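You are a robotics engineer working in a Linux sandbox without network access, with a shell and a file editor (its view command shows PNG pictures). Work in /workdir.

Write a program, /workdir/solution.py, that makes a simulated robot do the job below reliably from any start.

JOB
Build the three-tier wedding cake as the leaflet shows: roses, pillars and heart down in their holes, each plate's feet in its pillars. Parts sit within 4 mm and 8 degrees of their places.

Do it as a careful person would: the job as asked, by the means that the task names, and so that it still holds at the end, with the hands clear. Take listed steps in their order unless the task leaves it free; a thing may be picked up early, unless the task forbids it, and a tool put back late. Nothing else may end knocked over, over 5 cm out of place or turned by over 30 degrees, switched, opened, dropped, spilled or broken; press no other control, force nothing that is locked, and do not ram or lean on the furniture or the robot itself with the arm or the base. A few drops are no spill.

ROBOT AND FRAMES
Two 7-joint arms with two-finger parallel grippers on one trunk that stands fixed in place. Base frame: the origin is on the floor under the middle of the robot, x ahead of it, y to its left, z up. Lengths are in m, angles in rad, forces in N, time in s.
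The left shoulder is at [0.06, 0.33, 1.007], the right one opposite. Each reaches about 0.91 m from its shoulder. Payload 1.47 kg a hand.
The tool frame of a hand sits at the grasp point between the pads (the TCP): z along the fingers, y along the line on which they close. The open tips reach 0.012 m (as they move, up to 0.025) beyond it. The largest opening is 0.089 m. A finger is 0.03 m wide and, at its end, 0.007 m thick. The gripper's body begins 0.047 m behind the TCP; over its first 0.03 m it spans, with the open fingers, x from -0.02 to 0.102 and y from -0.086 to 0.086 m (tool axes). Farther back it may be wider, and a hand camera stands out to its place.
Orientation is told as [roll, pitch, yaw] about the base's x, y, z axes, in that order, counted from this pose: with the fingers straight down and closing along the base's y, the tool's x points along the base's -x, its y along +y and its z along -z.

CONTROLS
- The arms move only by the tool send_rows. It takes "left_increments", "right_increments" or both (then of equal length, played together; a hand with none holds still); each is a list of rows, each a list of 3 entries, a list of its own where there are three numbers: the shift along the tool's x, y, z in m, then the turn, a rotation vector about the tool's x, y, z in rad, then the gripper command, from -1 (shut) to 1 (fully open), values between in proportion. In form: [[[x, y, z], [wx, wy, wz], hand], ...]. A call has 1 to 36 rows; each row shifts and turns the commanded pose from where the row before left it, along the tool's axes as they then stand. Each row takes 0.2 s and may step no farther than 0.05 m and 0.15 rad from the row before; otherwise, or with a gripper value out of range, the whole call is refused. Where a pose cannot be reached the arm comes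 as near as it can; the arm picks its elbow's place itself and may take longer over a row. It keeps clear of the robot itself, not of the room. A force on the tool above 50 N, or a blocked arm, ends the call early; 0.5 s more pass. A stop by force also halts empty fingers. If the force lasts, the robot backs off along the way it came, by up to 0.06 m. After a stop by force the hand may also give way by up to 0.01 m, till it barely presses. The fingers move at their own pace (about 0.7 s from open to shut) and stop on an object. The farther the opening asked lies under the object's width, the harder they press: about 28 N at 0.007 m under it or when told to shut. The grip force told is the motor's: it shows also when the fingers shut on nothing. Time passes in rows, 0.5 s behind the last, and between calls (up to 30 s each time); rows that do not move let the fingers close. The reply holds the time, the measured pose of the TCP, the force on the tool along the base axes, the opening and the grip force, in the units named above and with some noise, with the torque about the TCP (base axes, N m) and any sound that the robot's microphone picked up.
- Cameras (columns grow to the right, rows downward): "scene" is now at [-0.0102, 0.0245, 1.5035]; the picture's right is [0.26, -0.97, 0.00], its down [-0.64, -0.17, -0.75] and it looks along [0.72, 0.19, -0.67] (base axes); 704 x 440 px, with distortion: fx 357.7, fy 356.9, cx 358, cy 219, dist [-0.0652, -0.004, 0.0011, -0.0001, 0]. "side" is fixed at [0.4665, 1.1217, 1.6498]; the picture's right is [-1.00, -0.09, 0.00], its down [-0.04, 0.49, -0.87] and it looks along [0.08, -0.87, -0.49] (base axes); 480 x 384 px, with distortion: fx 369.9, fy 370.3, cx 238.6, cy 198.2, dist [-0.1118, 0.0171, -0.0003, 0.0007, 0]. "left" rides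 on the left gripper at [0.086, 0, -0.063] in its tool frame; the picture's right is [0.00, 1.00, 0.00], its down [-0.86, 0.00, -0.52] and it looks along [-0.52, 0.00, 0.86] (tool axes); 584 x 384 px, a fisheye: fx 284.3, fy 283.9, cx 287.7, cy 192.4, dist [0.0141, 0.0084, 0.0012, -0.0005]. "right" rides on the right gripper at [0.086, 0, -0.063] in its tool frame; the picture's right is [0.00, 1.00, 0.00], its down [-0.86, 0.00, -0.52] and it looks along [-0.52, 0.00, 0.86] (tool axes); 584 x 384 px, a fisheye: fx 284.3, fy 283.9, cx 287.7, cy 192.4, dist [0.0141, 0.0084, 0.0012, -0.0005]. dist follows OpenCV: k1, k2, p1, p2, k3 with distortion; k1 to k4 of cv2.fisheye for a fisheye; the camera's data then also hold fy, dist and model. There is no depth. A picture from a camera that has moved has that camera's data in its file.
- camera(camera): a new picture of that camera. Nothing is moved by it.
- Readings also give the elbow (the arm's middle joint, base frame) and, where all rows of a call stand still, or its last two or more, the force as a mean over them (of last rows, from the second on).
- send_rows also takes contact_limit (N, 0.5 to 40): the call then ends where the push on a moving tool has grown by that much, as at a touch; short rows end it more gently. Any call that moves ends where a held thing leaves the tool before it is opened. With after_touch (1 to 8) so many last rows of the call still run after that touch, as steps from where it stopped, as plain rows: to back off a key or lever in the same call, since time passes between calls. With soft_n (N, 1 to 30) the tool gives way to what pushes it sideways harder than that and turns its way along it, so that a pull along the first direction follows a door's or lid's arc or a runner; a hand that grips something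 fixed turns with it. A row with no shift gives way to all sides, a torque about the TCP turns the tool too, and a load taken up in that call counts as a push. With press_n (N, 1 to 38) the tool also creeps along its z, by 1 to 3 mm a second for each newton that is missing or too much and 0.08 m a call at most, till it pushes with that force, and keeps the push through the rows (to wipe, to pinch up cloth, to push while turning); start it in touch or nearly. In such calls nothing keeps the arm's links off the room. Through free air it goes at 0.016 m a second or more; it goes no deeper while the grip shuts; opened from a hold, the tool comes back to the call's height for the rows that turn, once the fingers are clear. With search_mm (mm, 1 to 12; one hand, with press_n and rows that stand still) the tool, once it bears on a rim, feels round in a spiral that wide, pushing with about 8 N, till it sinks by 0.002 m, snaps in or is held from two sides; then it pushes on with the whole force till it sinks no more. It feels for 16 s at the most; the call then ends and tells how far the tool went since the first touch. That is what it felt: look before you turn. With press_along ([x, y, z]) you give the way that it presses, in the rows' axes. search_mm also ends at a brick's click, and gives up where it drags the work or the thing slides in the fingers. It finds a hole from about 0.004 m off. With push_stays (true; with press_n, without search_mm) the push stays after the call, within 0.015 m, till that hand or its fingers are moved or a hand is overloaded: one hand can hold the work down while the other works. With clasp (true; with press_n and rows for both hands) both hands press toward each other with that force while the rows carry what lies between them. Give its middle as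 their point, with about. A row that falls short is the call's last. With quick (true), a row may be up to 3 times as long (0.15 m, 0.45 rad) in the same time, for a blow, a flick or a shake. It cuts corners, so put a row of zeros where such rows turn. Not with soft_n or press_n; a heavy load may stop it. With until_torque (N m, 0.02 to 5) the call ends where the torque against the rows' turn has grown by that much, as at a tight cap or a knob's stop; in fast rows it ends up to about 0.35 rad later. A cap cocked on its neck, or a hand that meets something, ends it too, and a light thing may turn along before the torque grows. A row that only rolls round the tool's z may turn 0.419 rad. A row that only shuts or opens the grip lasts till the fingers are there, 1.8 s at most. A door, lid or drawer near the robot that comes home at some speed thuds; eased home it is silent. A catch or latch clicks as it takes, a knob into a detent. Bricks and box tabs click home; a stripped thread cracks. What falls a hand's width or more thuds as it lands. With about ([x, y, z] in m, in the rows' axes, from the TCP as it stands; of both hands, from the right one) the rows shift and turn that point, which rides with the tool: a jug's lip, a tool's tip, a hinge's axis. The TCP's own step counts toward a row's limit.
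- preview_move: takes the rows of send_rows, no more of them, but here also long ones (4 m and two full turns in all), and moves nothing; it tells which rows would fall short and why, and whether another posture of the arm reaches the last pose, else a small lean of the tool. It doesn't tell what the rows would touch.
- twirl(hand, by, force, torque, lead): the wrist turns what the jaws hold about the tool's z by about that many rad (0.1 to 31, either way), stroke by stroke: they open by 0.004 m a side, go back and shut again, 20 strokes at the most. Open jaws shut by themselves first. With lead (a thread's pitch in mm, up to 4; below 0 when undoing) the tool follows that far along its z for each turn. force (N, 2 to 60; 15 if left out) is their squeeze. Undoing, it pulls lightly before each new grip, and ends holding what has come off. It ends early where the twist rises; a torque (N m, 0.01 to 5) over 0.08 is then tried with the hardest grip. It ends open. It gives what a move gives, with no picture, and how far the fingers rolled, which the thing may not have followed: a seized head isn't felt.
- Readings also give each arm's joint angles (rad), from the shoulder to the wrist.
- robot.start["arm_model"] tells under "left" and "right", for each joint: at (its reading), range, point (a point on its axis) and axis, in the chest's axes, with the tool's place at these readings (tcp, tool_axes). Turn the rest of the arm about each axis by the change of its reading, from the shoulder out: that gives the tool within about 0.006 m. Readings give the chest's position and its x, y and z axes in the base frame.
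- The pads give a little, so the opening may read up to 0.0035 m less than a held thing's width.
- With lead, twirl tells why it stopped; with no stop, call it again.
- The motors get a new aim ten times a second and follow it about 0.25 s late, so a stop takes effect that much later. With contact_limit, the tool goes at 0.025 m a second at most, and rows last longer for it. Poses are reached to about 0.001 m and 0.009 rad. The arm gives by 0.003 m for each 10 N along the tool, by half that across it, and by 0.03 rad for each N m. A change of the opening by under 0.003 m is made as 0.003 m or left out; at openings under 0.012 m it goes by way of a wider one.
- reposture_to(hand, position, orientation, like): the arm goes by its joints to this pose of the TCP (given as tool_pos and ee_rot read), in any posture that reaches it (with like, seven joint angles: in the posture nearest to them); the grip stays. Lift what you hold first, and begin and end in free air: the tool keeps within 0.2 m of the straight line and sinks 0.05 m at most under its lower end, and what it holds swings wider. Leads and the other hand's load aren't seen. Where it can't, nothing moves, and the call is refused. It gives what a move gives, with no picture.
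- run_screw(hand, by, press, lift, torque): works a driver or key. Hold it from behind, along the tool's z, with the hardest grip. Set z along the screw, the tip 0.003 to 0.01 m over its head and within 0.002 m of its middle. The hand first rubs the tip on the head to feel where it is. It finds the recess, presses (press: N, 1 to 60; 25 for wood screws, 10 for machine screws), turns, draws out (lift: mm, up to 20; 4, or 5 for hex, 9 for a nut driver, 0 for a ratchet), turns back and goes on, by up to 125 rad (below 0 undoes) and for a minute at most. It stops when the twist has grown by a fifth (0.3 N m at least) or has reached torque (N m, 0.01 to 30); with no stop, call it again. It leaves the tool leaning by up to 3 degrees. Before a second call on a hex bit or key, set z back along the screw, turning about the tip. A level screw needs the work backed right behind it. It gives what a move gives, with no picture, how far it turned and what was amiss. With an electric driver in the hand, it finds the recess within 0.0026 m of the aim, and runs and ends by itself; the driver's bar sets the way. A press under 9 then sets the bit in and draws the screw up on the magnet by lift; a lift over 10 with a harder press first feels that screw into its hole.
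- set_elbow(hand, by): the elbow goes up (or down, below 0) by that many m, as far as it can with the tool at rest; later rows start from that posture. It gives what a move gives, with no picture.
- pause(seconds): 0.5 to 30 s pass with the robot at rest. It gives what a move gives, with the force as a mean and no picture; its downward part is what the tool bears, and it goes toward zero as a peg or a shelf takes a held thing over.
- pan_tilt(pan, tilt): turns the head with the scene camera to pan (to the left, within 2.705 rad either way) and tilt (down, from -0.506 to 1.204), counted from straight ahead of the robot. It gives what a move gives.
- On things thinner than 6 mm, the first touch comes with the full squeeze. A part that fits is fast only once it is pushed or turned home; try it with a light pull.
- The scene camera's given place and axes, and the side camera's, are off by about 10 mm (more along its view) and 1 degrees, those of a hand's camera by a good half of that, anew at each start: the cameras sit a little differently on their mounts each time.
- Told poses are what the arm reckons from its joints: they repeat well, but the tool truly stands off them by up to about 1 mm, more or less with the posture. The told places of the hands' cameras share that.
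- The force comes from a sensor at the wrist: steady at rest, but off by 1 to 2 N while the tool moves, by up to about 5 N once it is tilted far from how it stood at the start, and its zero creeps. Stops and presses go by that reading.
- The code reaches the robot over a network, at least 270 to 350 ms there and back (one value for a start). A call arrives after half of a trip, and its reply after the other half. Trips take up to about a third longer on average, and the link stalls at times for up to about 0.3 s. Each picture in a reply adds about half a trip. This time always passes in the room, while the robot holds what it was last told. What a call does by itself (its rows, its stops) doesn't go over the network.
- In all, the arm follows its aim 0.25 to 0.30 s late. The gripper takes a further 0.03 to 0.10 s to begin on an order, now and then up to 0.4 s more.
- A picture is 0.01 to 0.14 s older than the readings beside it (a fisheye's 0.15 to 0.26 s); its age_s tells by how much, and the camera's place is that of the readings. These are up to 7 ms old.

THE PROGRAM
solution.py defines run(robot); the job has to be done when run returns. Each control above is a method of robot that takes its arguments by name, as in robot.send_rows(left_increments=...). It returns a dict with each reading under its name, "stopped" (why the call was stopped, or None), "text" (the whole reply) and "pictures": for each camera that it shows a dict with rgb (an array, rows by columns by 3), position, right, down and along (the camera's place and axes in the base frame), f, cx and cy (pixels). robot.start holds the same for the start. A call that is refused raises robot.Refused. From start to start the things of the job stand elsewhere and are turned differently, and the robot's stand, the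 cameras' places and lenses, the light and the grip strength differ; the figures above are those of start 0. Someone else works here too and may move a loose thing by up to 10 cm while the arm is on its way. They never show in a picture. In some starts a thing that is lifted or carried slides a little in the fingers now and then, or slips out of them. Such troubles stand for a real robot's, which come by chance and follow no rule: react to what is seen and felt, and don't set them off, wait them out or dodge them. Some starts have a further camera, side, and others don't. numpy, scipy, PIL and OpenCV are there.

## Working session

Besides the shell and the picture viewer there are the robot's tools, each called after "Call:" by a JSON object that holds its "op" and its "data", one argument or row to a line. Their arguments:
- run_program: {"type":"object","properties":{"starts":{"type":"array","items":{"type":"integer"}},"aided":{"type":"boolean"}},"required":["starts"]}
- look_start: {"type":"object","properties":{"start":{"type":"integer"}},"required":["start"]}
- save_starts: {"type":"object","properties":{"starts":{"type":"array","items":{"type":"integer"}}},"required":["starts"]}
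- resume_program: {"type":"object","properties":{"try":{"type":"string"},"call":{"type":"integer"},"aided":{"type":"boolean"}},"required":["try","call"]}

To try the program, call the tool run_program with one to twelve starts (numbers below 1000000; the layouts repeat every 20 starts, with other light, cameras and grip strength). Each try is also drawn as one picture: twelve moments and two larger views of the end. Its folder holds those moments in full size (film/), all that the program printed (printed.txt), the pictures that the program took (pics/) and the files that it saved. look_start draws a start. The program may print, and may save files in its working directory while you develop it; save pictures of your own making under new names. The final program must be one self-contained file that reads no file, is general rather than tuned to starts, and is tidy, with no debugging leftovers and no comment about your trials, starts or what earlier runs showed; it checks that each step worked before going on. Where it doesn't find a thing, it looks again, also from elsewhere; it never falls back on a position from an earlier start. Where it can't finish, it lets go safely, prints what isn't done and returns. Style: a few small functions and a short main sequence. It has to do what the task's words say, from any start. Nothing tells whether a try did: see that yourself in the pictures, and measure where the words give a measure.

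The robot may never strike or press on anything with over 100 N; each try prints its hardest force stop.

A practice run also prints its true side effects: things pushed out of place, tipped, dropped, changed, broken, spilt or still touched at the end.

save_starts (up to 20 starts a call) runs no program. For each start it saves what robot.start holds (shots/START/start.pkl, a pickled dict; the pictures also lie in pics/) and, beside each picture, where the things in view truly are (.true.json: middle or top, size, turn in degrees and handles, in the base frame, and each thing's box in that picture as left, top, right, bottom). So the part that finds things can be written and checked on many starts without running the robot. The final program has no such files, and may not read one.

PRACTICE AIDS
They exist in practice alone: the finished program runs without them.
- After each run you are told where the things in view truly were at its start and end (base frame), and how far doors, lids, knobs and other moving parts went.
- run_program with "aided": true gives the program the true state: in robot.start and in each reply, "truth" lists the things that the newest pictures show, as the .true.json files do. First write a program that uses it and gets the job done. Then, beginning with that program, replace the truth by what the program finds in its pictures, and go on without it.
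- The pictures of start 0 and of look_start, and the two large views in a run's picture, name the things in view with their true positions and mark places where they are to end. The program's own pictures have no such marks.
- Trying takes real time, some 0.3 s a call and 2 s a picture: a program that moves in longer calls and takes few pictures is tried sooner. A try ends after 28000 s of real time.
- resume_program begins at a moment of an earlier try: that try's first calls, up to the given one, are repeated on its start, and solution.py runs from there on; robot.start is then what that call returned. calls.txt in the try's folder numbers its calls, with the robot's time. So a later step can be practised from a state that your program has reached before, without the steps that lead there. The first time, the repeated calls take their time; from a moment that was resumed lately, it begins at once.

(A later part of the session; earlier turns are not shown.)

```bash
cd /workdir && cat src/b_hand.py
```

```text
# ---------------------------------------------------------------- the hands

CAMERA_AT = np.array([0.086, 0.0, -0.063])
FINGER_HALF_WIDTH = 0.015
JOINT_STRIDES = (0.6, 0.7), (0.1, 0.2), (0.04, 0.1)  # shorter moves by the joints keep nearer to the straight way


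def tip_length(gap):
    """How far the fingertips reach beyond the TCP."""
    return np.interp(gap, [0.0, 0.03, 0.06, 0.089], [0.024, 0.0245, 0.0205, 0.012])


def box_points(*spans):
    axes = [np.linspace(a, b, int(abs(b - a) / 0.014) + 2) for a, b in spans]
    return np.stack(np.meshgrid(*axes), axis=-1).reshape(-1, 3)


def gripper_points(gap):
    """Points that fill the gripper, its camera and the wrist, in the tool frame."""
    tip, pad, width = tip_length(gap), gap / 2, (-FINGER_HALF_WIDTH, FINGER_HALF_WIDTH)
    half = np.vstack([
        box_points(width, (pad, pad + 0.007), (tip - 0.013, tip)),
        box_points(width, (pad, pad + 0.015), (tip - 0.032, tip - 0.013)),
        box_points(width, (pad, pad + 0.030), (tip - 0.055, tip - 0.034)),
        box_points(width, (0.0, 0.056 + 0.34 * gap), (-0.056, -0.042)),
        box_points((-0.020, 0.020), (0.0, 0.052), (-0.077, -0.047)),
        box_points((-0.038, 0.038), (0.0, 0.045), (-0.230, -0.080)),
        box_points((-0.062, -0.038), (0.0, 0.018), (-0.120, -0.082)),
        box_points((0.040, 0.105), (0.0, 0.020), (-0.085, -0.050))])
    return np.vstack([half, half * [1, -1, 1]])


class Arm:
    """The kinematics of one arm."""

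    PULL = np.array([0.2, 0.2, 0.2, 0.2, 1.0, 0.2, 0.2])  # toward the liked posture; the forearm's roll matters most

    def __init__(self, start, name):
        model = start["arm_model"][name]
        chest, origin = np.array(start["chest axes"]).T, np.array(start["chest position"])
        self.side = 1 if name == "left" else -1
        self.zero, self.limits = np.array(model["at"]), np.array(model["range"])
        self.points = np.array(model["point"]) @ chest.T + origin
        self.axes = np.array(model["axis"]) @ chest.T
        self.axes /= norm(self.axes, axis=1, keepdims=True)
        self.tcp, self.tool = chest @ model["tcp"] + origin, chest @ np.array(model["tool_axes"]).T
        self.shoulder = self.points[0]

    def forward(self, joints):
        """The tool's place and axes, and the Jacobian."""
        rotation, shift, points, axes = np.eye(3), np.zeros(3), [], []
        steps = turned(self.axes * (joints - self.zero)[:, None])
        for point, axis, step in zip(self.points, self.axes, steps):
            points.append(rotation @ point + shift)
            axes.append(rotation @ axis)
            shift, rotation = shift + rotation @ (point - step @ point), rotation @ step
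        tcp, axes = rotation @ self.tcp + shift, np.array(axes)
        return tcp, rotation @ self.tool, np.vstack([np.cross(axes, tcp - points).T, 0.3 * axes.T])

    def posture(self, place, axes, like=None):
        """Joint angles for a pose, by default with the elbow up, or None where it is out of easy reach."""
        roll = 0.8 * abs(axes[2, 1])  # with one finger over the other, this keeps the wrist's motor off the table
        elbow_up = [-self.side * bearing(place - self.shoulder), 0.6, 0, 2.0, roll, -0.3, 0]
        liked = np.array(elbow_up if like is None else like)
        joints = liked.copy()
        for step in range(70):
            tcp, tool, jacobian = self.forward(joints)
            error = np.r_[place - tcp, 0.3 * turn_of(axes @ tool.T)]
            inverse = jacobian.T @ np.linalg.inv(jacobian @ jacobian.T + 1e-4 * np.eye(6))
            change = inverse @ error
            if step < 40:
                change += (np.eye(7) - inverse @ jacobian) @ (self.PULL * (liked - joints))
            elif norm(error) < 1e-4:
                return joints if joints[3] > 0.75 or like is not None else None
            change *= 0.3 / max(0.3, abs(change).max())
            joints = np.clip(joints + change, self.limits[:, 0] + 0.05, self.limits[:, 1] - 0.05)
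        return None


def between(first, second, step, turn):
    """Poses along the straight way from one pose to another, the last one included."""
    shift, twist = second[0] - first[0], turn_of(first[1].T @ second[1])
    count = int(max(norm(shift) / step, norm(twist) / turn)) + 1
    return [(first[0] + shift * part, first[1] @ turned(twist * part))
            for part in np.arange(1, count + 1) / count]


class Hand:
    """One arm with its gripper and camera. A pose is a pair of place and axes."""

    def __init__(self, robot, name, scene):
        self.robot, self.name, self.scene = robot, name, scene
        self.arm = Arm(robot.start, name)
        self.side = self.arm.side
        self.mount = np.zeros(6)  # the camera's shift and turn from where it is told to be
        self.offset = np.zeros(3)  # brings this arm's readings into the scene's frame
        self.white = np.zeros(3)  # the colour of icing in this camera
        self.calibrated = False
        self.load, self.load_points = None, np.zeros((0, 3))
        self.read(robot.start)
        self.goal, self.opening = self.pose, self.gap

    def read(self, reply):
        self.axes = Rotation.from_euler("xyz", reply[self.name + "_ee_rot"]).as_matrix() @ FINGERS_DOWN
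        self.place = self.offset + reply[self.name + "_tool_pos"]
        self.pose = self.place, self.axes
        self.gap = reply[self.name + "_finger_gap"]
        self.force = np.array(reply[self.name + "_force"])
        self.joints = np.array(reply[self.name + "_joint angles"])
        self.reply = reply  # DEV

    def follow(self, poses, **options):
        """Plays one row for each pose. Returns why the arm stopped early, if it did."""
        grip = float(np.clip(self.opening / 0.0445 - 1, -1, 1))
        for first in range(0, len(poses), 36):
            rows, begun = [], self.goal[0]
            for place, axes in poses[first:first + 36]:
                was_at, was = self.goal
                rows.append([(was.T @ (place - was_at)).tolist(), turn_of(was.T @ axes).tolist(), grip])
                self.goal = place, axes
            reply = self.robot.send_rows(**{self.name + "_increments": rows}, **options)
            self.read(reply)
            log(self.name, "rows", len(rows), "at", self.place, "err", (self.place - self.goal[0]) * 1e3, "q", self.joints.round(2), "F", self.force, "gap", self.gap, "t", reply["clock"], "G", reply[self.name + "_grasp_force"], reply["stopped"] or "")  # DEV
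            if reply["stopped"] and "row's line" in reply["stopped"]:
                line = self.goal[0] - begun
                self.goal = begun + line * (line @ (self.place - begun)) / (line @ line), self.goal[1]
            elif reply["stopped"]:
                self.goal = self.pose
            if reply["stopped"]:
                return reply["stopped"]
        return None

    def move(self, *poses, step=0.035, turn=0.12):
        """Goes straight from pose to pose and checks that it arrived."""
        way = [row for pair in zip((self.goal,) + poses, poses) for row in between(*pair, step, turn)]
        stopped = self.follow(way)
        if stopped or norm(self.place - poses[-1][0]) > 0.008:
            self.goal = self.pose
            raise Trouble(f"the {self.name} arm did not arrive ({stopped or 'out of reach'})")
        place, axes = self.goal  # rows are relative, so the goal is drawn to the readings lest it drift
        self.goal = (place + self.place) / 2, axes @ turned(turn_of(axes.T @ self.axes) / 2)

    def raised(self, height):
        return self.goal[0] + height * UP, self.goal[1]

    def set_gap(self, opening):
        if opening != self.opening:
            self.opening = opening
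            self.follow([self.goal])

    def release(self, opening):
        self.load, self.load_points = None, np.zeros((0, 3))
        self.set_gap(opening)

    def reposture(self, place, axes):
        """Goes to a pose by the joints, into the elbow-up posture."""
        joints = self.arm.posture(place, axes)
        if joints is None:
            raise Trouble(f"the {self.name} arm cannot reach there")
        angles = Rotation.from_matrix(axes @ FINGERS_DOWN).as_euler("xyz")
        reply = self.robot.reposture_to(hand=self.name, position=(place - self.offset).tolist(),
                                        orientation=angles.tolist(), like=joints.tolist())
        self.read(reply)
        self.goal = (place, axes) if norm(self.place - place) < 0.003 else self.pose
        log(self.name, "reposture", self.place, "err", (self.place - place) * 1e3, "q", self.joints.round(2), "dq", abs(self.joints - joints).max().round(2), "gap", self.gap, "t", self.reply["clock"], self.reply["stopped"] or "")  # DEV
        if reply["stopped"]:
            raise Trouble(f"the {self.name} arm was stopped ({reply['stopped']})")

    def gaps(self, pose, opening, without=None):
        points = np.vstack([gripper_points(opening), self.load_points])
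        return self.scene.gaps(pose[0] + points @ pose[1].T, without or self.load)

    def swept(self, first, second, stride):
        """The poses on a way by the joints, or None where it leaves the arm's reach."""
        stops = [self.arm.posture(*first, like=self.joints)]
        stops += [self.arm.posture(*pose) for pose in between(first, second, *stride)]
        if any(joints is None for joints in stops):
            return None
        return [self.arm.forward(joints)[:2] for a, b in zip(stops, stops[1:])
                for joints in np.linspace(a, b, int(abs(b - a).max() / 0.04) + 2)]

    def route(self, target, stride=None):
        """The lowest pair of poses over here and over the target between which the way is clear.

        The way is straight or, with a stride, one by the joints.
        """
        opening = max(self.opening, self.gap)
        wanted = np.minimum(0.015, np.minimum(*(self.gaps(p, opening) for p in (self.goal, target))) - 0.003)
        low, best = min(self.goal[0][2], target[0][2]), (np.inf, [self.goal, target])
        ways = [[self.goal, target]] + [
            [(np.r_[place[:2] - back * level(bearing(axes[:, 2]))[:2], max(place[2], low + rise)], axes)
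             for place, axes in (self.goal, target)]
            for rise, back in product(np.arange(0.03, 0.45, 0.035), (0.0, 0.06))]
        for first, second in ways:
            middle = self.swept(first, second, stride) if stride else between(first, second, 0.015, 0.1)
            if middle:
                poses = between(self.goal, first, 0.015, 1) + middle + between(second, target, 0.015, 1)
                shortfall = max((wanted - self.gaps(pose, opening)).max() for pose in poses)
                if shortfall <= 0:
                    return first, second
                best = min(best, (shortfall, [first, second]), key=lambda option: option[0])
        log("route falls short by", best[0])  # DEV
        return best[1]

    def travel(self, target):
        """Goes to a pose by the joints, so that the wrist never turns over on the way."""
        for stride in JOINT_STRIDES:
            first, second = self.route(target, stride)
            if norm(first[0] - self.goal[0]) > 0.001:
                self.move(first)
            with suppress(self.robot.Refused):
                for pose in between(first, second, *stride):
                    self.reposture(*pose)
                break
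            log("REFUSED reposture", stride)  # DEV
        else:
            self.carry(target)
        self.move(target)  # even where nothing is left to go, this lets the arm stop swaying

    def carry(self, target):
        """Goes to a pose slowly and without tilting what it holds."""
        self.move(*self.route(target), target, step=0.015, turn=0.05)

    def unfold(self):
        """Rolls the wrist to the middle of its range: the camera comes to the front."""
        self.move((self.goal[0], turned(-self.joints[6] * self.arm.axes[6]) @ self.goal[1]))

    def rest(self, back_out=0.0):
        """Goes to its own side of the table, clear of everything."""
        place = np.array([0.66, 0.47 * self.side, self.scene.mat + 0.2])
        if norm(self.place - place) > 0.02:
            if back_out:
                self.move((self.goal[0] - back_out * self.axes[:, 2], self.goal[1]), step=0.01)
            self.travel((place, aim(radians(10) * self.side, radians(60))))

    def heading_to(self, place):
        return bearing(place - self.arm.shoulder)

    def look(self):
        view = View(self.robot.camera(camera=self.name)["pictures"][self.name], self)
        keep(self, view)  # DEV
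        return view


def facing(target, axes, distance, up=10, aside=0):
    """The pose that shows a target so many degrees above and beside the camera's axis."""
    pitch = radians(up) - np.arctan2(0.52, 0.86)
    ray = np.array([np.sin(pitch), np.tan(radians(aside)), np.cos(pitch)])
    return target - axes @ (CAMERA_AT + distance * ray / norm(ray)), axes
```

```bash
cd /workdir && cat src/c_sight.py
```

```text
# ---------------------------------------------------------------- sight

class View:
    """A picture of a hand's fisheye camera."""

    def __init__(self, picture, hand):
        self.picture, self.hand, self.tool = picture, hand, hand.pose
        self.logs = np.log(picture["rgb"].astype(np.float32) + 4)
        self.told = Rotation.from_matrix(np.c_[picture["right"], picture["down"], picture["along"]]).as_matrix()

    def camera(self, mount=None):
        mount = self.hand.mount if mount is None else mount
        return self.hand.offset + self.picture["position"] + self.told @ mount[:3], self.told @ turned(mount[3:])

    def pixels(self, points, mount=None):
        origin, axes = self.camera(mount)
        local, picture = (points - origin) @ axes, self.picture
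        aside = np.hypot(local[..., 0], local[..., 1]) + 1e-9
        angle = np.arctan2(aside, local[..., 2])
        scale = angle * np.polyval(np.r_[picture["dist"][::-1], 1.0], angle ** 2) / aside
        return local[..., :2] * scale[..., None] * [picture["f"], picture["fy"]] + [picture["cx"], picture["cy"]]

    def colours(self, points):
        """Log colours at a grid of points, counted from the icing's; black outside the picture."""
        pixels = self.pixels(points).astype(np.float32)
        return cv2.remap(self.logs, pixels, None, cv2.INTER_LINEAR, borderValue=(1.4,) * 3) - self.hand.white


def grid(centre, half, cell, axes=np.eye(3)):
    """Points of a rectangle in the plane of the first two axes."""
    u, v = (np.arange(-int(h / cell), int(h / cell) + 1) * cell for h in np.broadcast_to(half, 2))
    return centre + u[:, None, None] * axes[:, 0] + v[None, :, None] * axes[:, 1]


def brightness(colours):
    return np.exp(colours.mean(axis=-1)).astype(np.float32)


def likeness(colours, name):
    """From 0 to 1: how much each point has the named colour."""
    red, gold, light = colours[..., 0] - colours[..., 1], colours[..., 1] - colours[..., 2], colours[..., 1]
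    limits = {"red": [(red - 0.7) / 0.2],
              "pink": [(red - 0.2) / 0.2, (0.8 - red) / 0.1, (0.05 - gold) / 0.1, (-0.85 - light) / 0.2],
              "petal": [(red - 0.2) / 0.25, (0.1 - gold) / 0.1],
              "gold": [(gold - 0.32) / 0.2],
              "white": [(light + 0.4) / 0.7, (0.1 - gold) / 0.06, (0.1 - red) / 0.06]}[name]
    return np.clip(np.min(limits, axis=0) + 0.5, 0, 1).astype(np.float32)


def ring_mean(image, inner, outer, cell):
    """At each point, the image's mean over a ring around it."""
    reach = int(outer / cell) + 1
    radius = np.hypot(*np.mgrid[-reach:reach + 1, -reach:reach + 1]) * cell
    kernel = np.clip(np.minimum(outer - radius, radius - inner if inner else cell) / cell + 0.5, 0, 1)
    return cv2.filter2D(image, -1, kernel / kernel.sum())


def peak(score, points):
    """The highest score and its place."""
    index = np.unravel_index(score.argmax(), score.shape)
    return score[index], points[index]


def dark_spots(view, points):
    """Round dark spots on icing within a grid of points: their places, and which are wide."""
    cell = norm(points[1, 0] - points[0, 0])
    image = brightness(view.colours(points))
    kernel = np.ones((int(0.02 / cell) | 1,) * 2)
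    ground = cv2.morphologyEx(cv2.GaussianBlur(image, (0, 0), 0.0005 / cell), cv2.MORPH_CLOSE, kernel)
    excess = 0.78 - image / ground
    count, labels, stats, _ = cv2.connectedComponentsWithStats((excess > 0).astype(np.uint8))
    places, wide = [], []
    for label in range(1, count):
        left, top, width, height, area = stats[label]
        window = np.s_[top:top + height, left:left + width]
        diameter = 2 * cell * np.sqrt(area / np.pi)
        if (0.004 < diameter < 0.02 and 0.6 < width / height < 1.6 and area > 0.62 * width * height
                and ground[window].min() > 0.45 * np.percentile(ground, 95)):
            weight = np.minimum(excess[window], 0.15) * (labels[window] == label)
            places.append(np.tensordot(weight, points[window], 2) / weight.sum())
            wide.append(diameter > 0.0108)
    return np.reshape(places, (-1, 3)), np.array(wide, bool)


def table_grid(height, cell):
    """Points over all that the arms can reach in front of the robot."""
    return grid(np.array([0.76, 0.0, height]), (0.26, 0.62), cell)


def search_tier(view, kind, points, near_yaw=0.0, needed=6):
    """Finds a tier by so many holes of its pattern, seen anywhere near the height of these points."""
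    places, wide = dark_spots(view, points)
    spots = places[:, 0] + 1j * places[:, 1]
    holes = Tier(kind, np.zeros(3), 0.0).holes()[0]
    model = holes[:, 0] + 1j * holes[:, 1]
    best = needed - 1, None, None
    for first, second in permutations(spots[wide], 2):
        factor = (second - first) / (model[-1] - model[-2])
        centre = first - factor * model[-2]
        if 0.87 < abs(factor) < 1.15:
            hits = (abs(centre + factor * model[:, None] - spots).min(axis=1) < 0.004).sum()
            best = max(best, (hits, centre, factor), key=lambda item: item[0])
    _, centre, factor = best
    if centre is None:
        return None
    origin = view.camera()[0]
    seen = np.array([centre.real, centre.imag, points[0, 0, 2]])
    return Tier(kind, origin + (seen - origin) / abs(factor), nearest_turn(np.angle(factor), np.pi / 2, near_yaw))


def sight_holes(view, tier, within=0.006):
    """The tier's holes that show near where they are expected: (view, number, pixel) for each."""
    places, wide = dark_spots(view, grid(tier.at, tier.kind.cake + within, 0.0004, tier.axes))
    sightings = []
    for number, (hole, is_wide) in enumerate(zip(*tier.holes())):
        away = norm(places - hole, axis=1) + (wide != is_wide)
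        if len(away) and away.min() < within:
            sightings.append((view, number, view.pixels(places[away.argmin()])))
    return sightings


def shifted(tier, change):
    """A copy of the tier, shifted and turned by six numbers."""
    copy = Tier(tier.kind, tier.at + change[:3], 0.0)
    copy.axes = turned(change[3:]) @ tier.axes
    return copy


def misfit(tier, sightings, mount=None):
    holes = tier.holes()[0]
    return np.concatenate([view.pixels(holes[number], mount) - pixel for view, number, pixel in sightings])


def fit_tier(tier, sightings, freedom):
    """The tier's pose that fits the sightings; `freedom` is how unsure each of the six numbers is."""
    def errors(change):
        return np.r_[misfit(shifted(tier, change * freedom), sightings) / 0.4, change]

    return shifted(tier, least_squares(errors, np.zeros(6), loss="soft_l1").x * freedom)


def sight_fingertips(view):
    """The pixel of the middle of the shut fingers' front edge, seen against icing, and its place."""
    place, axes = view.tool
    tip, cell = place + axes @ [FINGER_HALF_WIDTH, 0, tip_length(0)], 0.0002
    points = grid(tip, (0.012, 0.006), cell, axes[:, [1, 2, 0]])
    image = brightness(view.colours(points))
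    dark = np.clip((np.percentile(image, 85) - image) / np.ptp(np.percentile(image, [15, 85])) * 2 - 0.5, 0, 1)
    across = dark[:, :12].mean(axis=1)
    middle = np.average(np.arange(len(across)), weights=across)
    length = dark[np.add.outer([-22, 14], np.arange(9)).ravel() + int(middle)].mean(axis=0).sum()
    return view.pixels(points[0, 0] + cell * (middle * axes[:, 1] + (length - 0.5) * axes[:, 2])), tip


def fit_mount(hand, tier, sightings, fingertips=None):
    """Fits the camera's mounting together with the pose of the level tier that it saw."""
    def errors(x):
        holes = misfit(shifted(tier, np.r_[x[6:9], 0, 0, x[9]]), sightings, x[:6])
        if fingertips is None:
            return holes
        view, pixel, tip = fingertips
        return np.r_[holes, np.tile(view.pixels(tip, x[:6]) - pixel, 40)]

    fit = least_squares(errors, np.r_[hand.mount, np.zeros(4)], loss="soft_l1", x_scale=0.001)
    hand.mount = fit.x[:6]
    log(hand.name, "mount", hand.mount * 1e3, "n", len(sightings), "rms", np.sqrt(np.mean(fit.fun ** 2)))  # DEV
    return shifted(tier, np.r_[fit.x[6:9], 0, 0, fit.x[9]])


def mark_height(kind):
    """The height at which a peg is looked for."""
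    return kind.height * (1.0 if kind.colour == "white" else 0.75 if kind is HEART else 0.6)


def heart_score(view, points):
    """How well the heart, facing the robot, shows: gold within its outline and none around it."""
    across, score = np.arange(-24, 25) * norm(points[1, 0] - points[0, 0]), 0.0
    for rise, half_width in ((-0.020, 0.012), (0.0, 0.022), (0.034, 0.0)):
        inside, outside = abs(across) < half_width, abs(across) > 1.3 * half_width
        kernel = inside / max(1, inside.sum()) - 0.7 * outside / outside.sum()
        score = score + cv2.filter2D(likeness(view.colours(points + rise * UP), "gold"), -1, kernel[None]) / 2
    return cv2.blur(score, (7, 1))


def peg_score(view, kind, points):
    """Up to 1: how well a standing peg of this kind shows at each point."""
    if kind is HEART:
        return heart_score(view, points)
    cell, radius = norm(points[1, 0] - points[0, 0]), kind.radius
    image = likeness(view.colours(points), kind.colour)
    if kind.colour == "white":
        dark = ring_mean(image, 0, 0.006, cell) + ring_mean(image, radius + 0.001, radius + 0.004, cell)
        return ring_mean(image, 0.0075, radius - 0.001, cell) - dark / 2
    return ring_mean(image, 0, 0.85 * radius, cell) - ring_mean(image, 1.25 * radius, 1.7 * radius, cell)


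def search_pegs(views, kind, seat, count, taken):
    """Up to `count` standing pegs that two views agree on, away from the (place, radius) pairs taken."""
    points = table_grid(seat + mark_height(kind), 0.0015)
    score = np.sort([peg_score(view, kind, points) for view in views], axis=0)[-2]
    found = []
    for _ in range(count):
        for place, radius in taken + [(peg.at, 0.02) for peg in found]:
            score[norm(points[..., :2] - place[:2], axis=-1) < radius + 0.01] = 0
        value, place = peak(score, points)
        log("search", kind.name, value, place)  # DEV
        if value > 0.35:
            found.append(Peg(kind, np.r_[place[:2], seat]))
    return found


def circle_score(view, points, radii):
    """Up to 1: how well edges run along circles of these radii around each point."""
    cell = norm(points[1, 0] - points[0, 0])
    image = cv2.GaussianBlur(view.colours(points).mean(axis=-1).astype(np.float32), (0, 0), 0.0005 / cell)
    slope = np.tensordot([1, 1j], np.gradient(image, cell), 1)
    edges = slope ** 2 / (abs(slope) ** 2 + 35.0 ** 2)
    reach = int(max(radii) / cell) + 4
    around = np.tensordot([1, 1j], np.mgrid[-reach:reach + 1, -reach:reach + 1], 1) * cell
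    rings = [np.exp(-((abs(around) - radius) / 0.0004) ** 2) for radius in radii]
    kernel = np.mean([ring / ring.sum() for ring in rings], axis=0) * np.exp(2j * np.angle(around))
    return sum(cv2.filter2D(part(edges).copy(), -1, part(kernel).copy()) for part in (np.real, np.imag))


def socket_score(view, kind, points):
    """How well a pillar's top with its socket shows at each point."""
    return circle_score(view, points, (SOCKET_RADIUS - 0.001, SOCKET_RADIUS, kind.radius - 0.0003))


def centre_peg(view, kind, near):
    """The exact place and yaw of a peg seen from above, or None if it doesn't stand there."""
    height, cell = mark_height(kind), 0.0002
    points = grid(near + height * UP, kind.radius + 0.016, cell)
    away = norm(points[..., :2] - near[:2], axis=-1)
    if kind.colour == "white":
        value, place = peak(socket_score(view, kind, points) * (away < 0.012), points)
        log("socket", value, (place - height * UP - near) * 1e3)  # DEV
        return (place - height * UP, 0.0) if value > 0.42 else None
    image = likeness(view.colours(points), "gold" if kind.colour == "gold" else "petal")
    outlines = cv2.findContours((cv2.blur(image, (5, 5)) > 0.5).astype(np.uint8),
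                                cv2.RETR_EXTERNAL, cv2.CHAIN_APPROX_SIMPLE)[0]
    mask = np.zeros(image.shape, np.uint8)
    cv2.drawContours(mask, sorted(outlines, key=cv2.contourArea)[-1:], -1, 1, cv2.FILLED)
    spots = points[mask > 0] - height * UP
    share = len(spots) * cell ** 2 / (np.pi * kind.radius ** 2)
    log("blob", kind.name, share, (spots.mean(axis=0) - near) * 1e3 if len(spots) else "")  # DEV
    if kind is HEART:
        return centre_heart(spots) if 0.12 < share < 0.45 else None
    return (spots.mean(axis=0) - kind.radius * ROSE_BULGE, 0.0) if 0.55 < share < 1.25 else None


def centre_heart(spots):
    """The heart's place and the way it faces, from the points of its two lobes."""
    lobes = spots[norm(spots - spots.mean(axis=0), axis=1) > 0.012]
    middle = lobes.mean(axis=0)
    wide = np.linalg.svd(lobes - middle, full_matrices=False)[2][0]
    middle += wide * np.percentile((lobes - middle) @ wide, [2, 98]).mean()
    return middle, nearest_turn(bearing(wide) + np.pi / 2, np.pi)


def lone_holes(view, height):
    """The narrow holes at this height that have nothing but icing around them."""
    places, wide = dark_spots(view, table_grid(height, 0.001))
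    for place in places[~wide]:
        points = grid(place, 0.036, 0.001)
        around = abs(norm(points - place, axis=-1) - 0.023) < 0.013
        if (likeness(view.colours(points), "white")[around] > 0.3).mean() > 0.97:
            yield place


def search_top_tier(views, height, others):
    """Finds the top tier by its single hole, which two views have to agree on."""
    found = [place for view in views for place in lone_holes(view, height)
             if all(norm((place - other.at)[:2]) > other.kind.cake + 0.02 for other in others)]
    pair = min(combinations(found, 2), key=lambda pair: norm(pair[0] - pair[1]), default=None)
    if pair is None or norm(pair[0] - pair[1]) > 0.005:
        return None
    return Tier(TOP, np.mean(pair, axis=0), others[0].yaw)


def outline_score(view, tier):
    """How well white ends at the outlines of a tier's top and plate."""
    kind, around = tier.kind, np.array([level(angle) for angle in radians(np.arange(0, 360, 10))])
    rings = np.array([around * (radius + margin) - depth * UP for margin in (-0.004, 0.004)
                      for radius, depth in ((kind.cake, 0.003), (kind.plate, kind.height - 0.002))])
    return likeness(view.colours(tier.at + rings @ tier.axes.T), "white").mean(axis=1) @ [1, 1, -1, -1]


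def garland_yaw(view, tier):
    """A tier's yaw from the eight swags of its garland: the one nearest to the yaw known so far."""
    origin = tier.axes.T @ (view.camera()[0] - tier.at)
    angles = bearing(origin) + radians(np.arange(-45, 45, 0.5))
    depths = np.arange(0.005, 0.034, 0.0003)
    around = np.array([level(angle) for angle in angles]) * (tier.kind.cake + 0.001)
    colours = view.colours(tier.at + (around[:, None] - depths[:, None] * UP) @ tier.axes.T)
    gold = np.clip(colours[..., 1] - colours[..., 2] - 0.1, 0, None) ** 2 + 1e-9
    sag = gold @ depths / gold.sum(axis=1)
    wave = np.mean((sag.mean() - sag) * np.exp(8j * angles))
    log("garland", abs(wave), np.degrees(np.angle(wave) / 8))  # DEV
    return tier.yaw + (np.angle(wave) / 8 if abs(wave) > 0.001 else 0.0)
```

```bash
cd /workdir && cat src/d_work.py
```

```text
# ---------------------------------------------------------------- survey

def overview(hand, attempt):
    """Three pictures of the hand's half of the table, from other places at each attempt."""
    views, shift = [], (0.0, 0.0, 0.0) if attempt == 0 else 0.035 * level(2.4 * attempt) + 0.02 * UP
    for x, y, heading in ((0.60, 0.42, 0), (0.58, 0.29, 0), (0.57, 0.15, -10)):
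        place = np.array([x, y * hand.side, USUAL_WORK_HEIGHT + 0.15]) + shift
        hand.travel((place, aim(radians(heading) * hand.side, radians(57))))
        views.append(hand.look())
    return views


def first_found(findings, name):
    found = next(filter(None, findings), None)
    if found is None:
        raise Trouble(f"the {name} was not found")
    return found


def circle_tier(hand, tier):
    """Pictures of the bottom tier from several sides; the last shows the fingertips against its icing."""
    heading = hand.heading_to(tier.at)
    poses = [facing(tier.at, aim(heading, radians(tilt), radians(roll) * hand.side), distance, up, aside * hand.side)
             for tilt, roll, distance, up, aside in ((55, 0, 0.27, 8, 28), (60, 35, 0.23, 8, 0), (60, -35, 0.23, 8, 0),
                                                     (75, 0, 0.26, 0, 0), (55, 0, 0.27, 8, -28))]
    poses.append(facing(tier.at - 0.035 * tier.axes[:, 0], aim(tier.yaw, radians(60)), 0.19, up=-8))
    hand.travel(poses[0])
    views = [hand.look()]
    for pose in poses[1:]:
        hand.move(pose)
        views.append(hand.look())
    hand.move(hand.raised(0.04))
    return views


def calibrate(hand, views):
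    """Learns the camera's mounting and the arm's offset from the bottom tier's holes and the fingertips."""
    scene, points = hand.scene, table_grid(USUAL_WORK_HEIGHT, 0.001)
    tier = first_found((search_tier(view, BOTTOM, points) for view in views[::-1]), BOTTOM.name)
    views = views + circle_tier(hand, tier)
    hand.white += np.median(views[-1].colours(grid(tier.at + 0.03 * tier.axes[:, 0], 0.03, 0.002)), axis=(0, 1))
    seen = [(view, search_tier(view, BOTTOM, grid(tier.at, 0.14, 0.001), tier.yaw)) for view in views]
    sightings = [s for view, rough in seen if rough for s in sight_holes(view, rough)]
    if len(sightings) < 25:
        raise Trouble(f"the {hand.name} camera could not be calibrated")
    tier = fit_mount(hand, tier, sightings)
    sightings = [s for view in views for s in sight_holes(view, tier, 0.003)]
    tier = fit_mount(hand, tier, sightings, (views[-1], *sight_fingertips(views[-1])))
    bottom = scene.tiers.setdefault(BOTTOM, tier)
    log(hand.name, "bottom", tier.at, np.degrees(tier.yaw), "offset", (bottom.at - tier.at) * 1e3)  # DEV
    if norm(bottom.at - tier.at) > 0.006:
        bottom.settle(tier)  # it was moved since the other hand saw it
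    hand.offset, hand.calibrated = bottom.at - tier.at, True
    hand.goal, scene.mat = (hand.goal[0] + hand.offset, hand.goal[1]), bottom.at[2] - BOTTOM.height


def find_tiers(views, scene):
    """Finds the tiers that no hand has moved yet."""
    bottom, riser_top = scene.tiers[BOTTOM], scene.mat + RISER_HEIGHT
    empty = min(6, len(bottom.holes()[0]) - len(bottom.pegs))
    if empty > 2:
        points = table_grid(bottom.at[2], 0.001)
        findings = (search_tier(view, BOTTOM, points, bottom.yaw, empty) for view in views[::-1])
        seen = next(filter(None, findings), bottom)
        if norm((seen.at - bottom.at)[:2]) > 0.005 and abs(seen.at[2] - bottom.at[2]) < 0.01:
            bottom.settle(Tier(BOTTOM, np.r_[seen.at[:2], bottom.at[2]], seen.yaw))
    if scene.is_untouched(MIDDLE):
        points = table_grid(riser_top + MIDDLE.height, 0.001)
        findings = (search_tier(view, MIDDLE, points, bottom.yaw) for view in views)
        scene.tiers[MIDDLE] = first_found(findings, MIDDLE.name)
        scene.tiers[MIDDLE].at[2] = riser_top + MIDDLE.height
    if scene.is_untouched(TOP):
        others = [bottom, scene.tiers[MIDDLE]]
        scene.tiers[TOP] = first_found([search_top_tier(views, riser_top + TOP.height, others)], TOP.name)
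    scene.stands += [(*tier.at[:2], tier.kind.riser, riser_top) for tier in scene.tiers.values() if not tier.placed]
    log("tiers", *[t.at for t in scene.tiers.values()])  # DEV


def find_pegs(views, scene):
    """Finds the pegs that still stand in their holders."""
    seat, scene.pegs = scene.mat + HOLDER_HEIGHT, []
    for kind in PEG_KINDS:
        taken = [(t.at, t.kind.cake) for t in scene.tiers.values()] + [(p.at, p.kind.radius) for p in scene.pegs]
        scene.pegs += search_pegs(views, kind, seat, scene.left_over(kind), taken)
    scene.stands += [(*peg.at[:2], 0.038, seat) for peg in scene.pegs]


def survey(hands, scene, attempt):
    """Looks over the table with both hands and finds all that is not yet built in."""
    views = []
    for hand in hands:
        hand.set_gap(0.0)
        if attempt == 0:
            hand.unfold()
    for hand in hands:
        views += overview(hand, attempt)
        if not hand.calibrated:
            calibrate(hand, views[-3:])
        hand.rest()
    find_tiers(views, scene)
    find_pegs(views, scene)


# ---------------------------------------------------------------- pegs

PEG_AHEAD = 0.011  # a peg is held this far ahead of the TCP, at the fingers' lowest corner
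Grip = namedtuple("Grip", "hand pick put")


def peg_pose(kind, seat, axes):
    return seat + kind.grip * UP - PEG_AHEAD * level(bearing(axes[:, 2])), axes


def peg_gap(kind):
    return 2 * kind.radius + 0.011


def nearer_first(hands, place):
    return sorted(hands, key=lambda hand: norm(place - hand.arm.shoulder))


def best_axes(hand, peg, seat, tilt, headings):
    """Cost and tool axes of the roomiest reachable way to hold a peg at a seat, or None."""
    options = []
    for heading in headings:
        axes = aim(heading, tilt)
        gaps = hand.gaps(peg_pose(peg.kind, seat, axes), peg_gap(peg.kind), peg)
        if gaps.min() > 0.001:
            options.append((np.clip(0.008 - gaps, 0, None).max(initial=0, where=gaps > 0.0032) * 100
                            + abs(heading - hand.heading_to(seat)), axes))
    options.sort(key=lambda option: option[0])
    return next((o for o in options[:4] if hand.arm.posture(*peg_pose(peg.kind, seat, o[1])) is not None), None)


def plan_grip(hands, peg, hole, yaw):
    """Chooses the hand and the tool's axes for taking a peg and for putting it in."""
    def headings(hand, seat, facing_yaw):
        return [facing_yaw] if peg.kind is HEART else hand.heading_to(seat) + radians(np.arange(-42, 43, 6))

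    for hand in nearer_first(hands, peg.at):
        for tilt in radians((57, 52, 62, 47)):
            pick = best_axes(hand, peg, peg.at, tilt, headings(hand, peg.at, peg.yaw))
            put = pick and best_axes(hand, peg, hole, tilt, headings(hand, hole, yaw))
            if put:
                log("plan", hand.name, np.degrees([tilt, bearing(pick[1][:, 2]), bearing(put[1][:, 2])]), pick[0], put[0])  # DEV
                return Grip(hand, pick[1], put[1])
    raise Trouble(f"no hand can bring the {peg.kind.name} to its hole")


def above(hand, kind, seat, axes):
    """The pose with the camera straight over a peg and the fingers clear of it."""
    camera = axes @ (CAMERA_AT + [-0.86 * hand.mount[1] - 0.52 * hand.mount[2], hand.mount[0], 0])
    return seat + (kind.height + 0.038) * UP - camera * [1, 1, 0], axes


def look_for_peg(hand, kind, near, axes):
    """The place and yaw of a peg seen from above, at a second look from higher up if need be."""
    place, _ = above(hand, kind, near, axes)
    for rise in (0.0, 0.025):
        if norm(place + rise * UP - hand.goal[0]) > 0.002:
            hand.move((np.r_[hand.goal[0][:2], place[2] + rise], axes), (place + rise * UP, axes), step=0.012)
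        found = centre_peg(hand.look(), kind, near)
        if found:
            return found
    raise Trouble(f"the {kind.name} does not stand where it should")


def holds(hand, kind):
    return abs(hand.gap - 2 * kind.radius) < 0.006


def take_peg(hand, peg, axes):
    """Looks at the peg from above, grips it and draws it out. Returns its seat in the tool frame."""
    kind = peg.kind
    hand.travel(above(hand, kind, peg.at, axes))
    hand.set_gap(peg_gap(kind))
    peg.at, peg.yaw = look_for_peg(hand, kind, peg.at, axes)
    axes = axes if kind is not HEART else turned((peg.yaw - bearing(axes[:, 2])) * UP) @ axes
    place, _ = peg_pose(kind, peg.at, axes)
    hand.move((np.r_[place[:2], hand.goal[0][2] - 0.005], axes), (place, axes), step=0.012)
    hand.set_gap(0.0)
    if not holds(hand, kind):
        raise Trouble(f"the {kind.name} was not gripped")
    hand.look()  # DEV
    seat = hand.axes.T @ (peg.at - hand.place) * [1, 0, 1]
    hand.load = peg
    hand.load_points = seat + box_points((-0.008, 0.008), (-0.008, 0.008), (-kind.pin, 0.0)) @ axes
    hand.move(hand.raised(kind.pin + 0.012), step=0.01)
    return seat


def sight_hole(hand, tier, number, seat, axes):
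    """Brings the held peg before a hole of the tier and returns where that hole is seen."""
    seated = tier.holes()[0][number] - axes @ seat
    start = seated - 0.075 * level(bearing(axes[:, 2]))
    rise = next(rise for rise in np.arange(hand.load.kind.pin + 0.012, 0.5, 0.005) if all(
        hand.gaps((place + rise * UP, axes), hand.gap).min() > 0.01 for place in np.linspace(start, seated, 6)))
    hand.travel((start + rise * UP, axes))
    sightings = [s for s in sight_holes(hand.look(), tier) if s[1] not in tier.pegs]
    if not sightings:
        raise Trouble(f"the {tier.kind.name}'s holes are not where they were")
    seen = fit_tier(tier, sightings, np.array([0.005, 0.005, 0.0005, 1e-4, 1e-4, 0.01]))
    log("refresh", len(sightings), (seen.at - tier.at) * 1e3, np.degrees(seen.yaw), misfit(seen, sightings).round(1))  # DEV
    return seen.holes()[0][number]


def probe_offsets():
    """Places to try around a hole, nearest first."""
    rings = ((0.0, 1), (0.003, 6), (0.0057, 12), (0.0084, 18))
    return [radius * level(2 * np.pi * (i / count - 0.25)) for radius, count in rings for i in range(count)]


def push_peg(hand, kind, seated):
    """Lowers the held peg, yielding to the hole's chamfer. Returns how far it stays short of its seat."""
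    (place, axes), free, short = seated, hand.force, kind.pin
    for limit in (2.5, 4.0, 5.0, 5.0, 5.0):
        hand.follow(between(hand.goal, (place - 0.001 * UP, axes), 0.0015, 1), contact_limit=limit)
        gain, short = short - (hand.place[2] - place[2]), hand.place[2] - place[2]
        log("probe", kind.name, (place - seated[0]) * 1e3, "short", short * 1e3, hand.force - free)  # DEV
        if short < 0.005 or gain < (0.002 if limit < 3 else 0.0005):
            break
        push = (hand.force - free) * [1, 1, 0]
        give = 0.0006 * push / max(1.0, norm(push) / 1.5)
        place = place + give
        hand.follow([(hand.goal[0] + give, axes)])
    return short


def insert_peg(hand, kind, seated):
    """Brings the held peg down into its hole, feeling around where it meets the rim, and lets go."""
    place, axes = seated
    for offset in probe_offsets():
        over = place + offset + (kind.pin + 0.005) * UP
        height = max(over[2], hand.goal[0][2] - 0.001)
        hand.move((np.r_[hand.goal[0][:2], height], axes), (np.r_[over[:2], height], axes), (over, axes), step=0.02)
        log("try", offset * 1e3)  # DEV
        short = push_peg(hand, kind, (place + offset, axes))
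        if not holds(hand, kind):
            raise Trouble(f"the {kind.name} slipped out of the fingers")
        if short < kind.pin / 2:
            hand.release(peg_gap(kind))
            return
    raise Trouble(f"the {kind.name} did not go into its hole")


def place_peg(hands, peg, tier, number):
    """Moves a peg into the tier's hole of this number, or else back into its holder."""
    kind = peg.kind
    log("=== peg", kind.name, peg.at, "->", tier.holes()[0][number])  # DEV
    hand, pick, put = plan_grip(hands, peg, tier.holes()[0][number], tier.yaw)
    hands[hand is hands[0]].rest()
    seat = take_peg(hand, peg, pick)
    try:
        hole = sight_hole(hand, tier, number, seat, put)
        insert_peg(hand, kind, (hole - put @ seat, put))
    except Trouble:
        if holds(hand, kind):
            hand.travel((peg.at - pick @ seat + (kind.pin + 0.012) * UP, pick))
            insert_peg(hand, kind, (peg.at - pick @ seat, pick))
        raise
    hand.scene.pegs.remove(peg)
    if norm(look_for_peg(hand, kind, hole, put)[0] - hole) > 0.006:
        raise Trouble(f"the {kind.name} does not stand in its hole")
    tier.pegs[number] = kind


def fill_holes(hands, tier, kinds):
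    """Puts pegs into the holes given as {number: kind}, the holes farthest from the hand first."""
    def spare(kind):
        pegs = [peg for peg in hands[0].scene.pegs if peg.kind is kind]
        return first_found(sorted(pegs, key=lambda peg: norm(peg.at - tier.at)), kind.name)

    def distance(number):
        return norm(tier.holes()[0][number] - nearer_first(hands, spare(kinds[number]).at)[0].arm.shoulder)

    for number in sorted(kinds.keys() - tier.pegs.keys(), key=distance, reverse=True):
        place_peg(hands, spare(kinds[number]), tier, number)
    checkpoint(hands, kinds[max(kinds)].name)  # DEV
```

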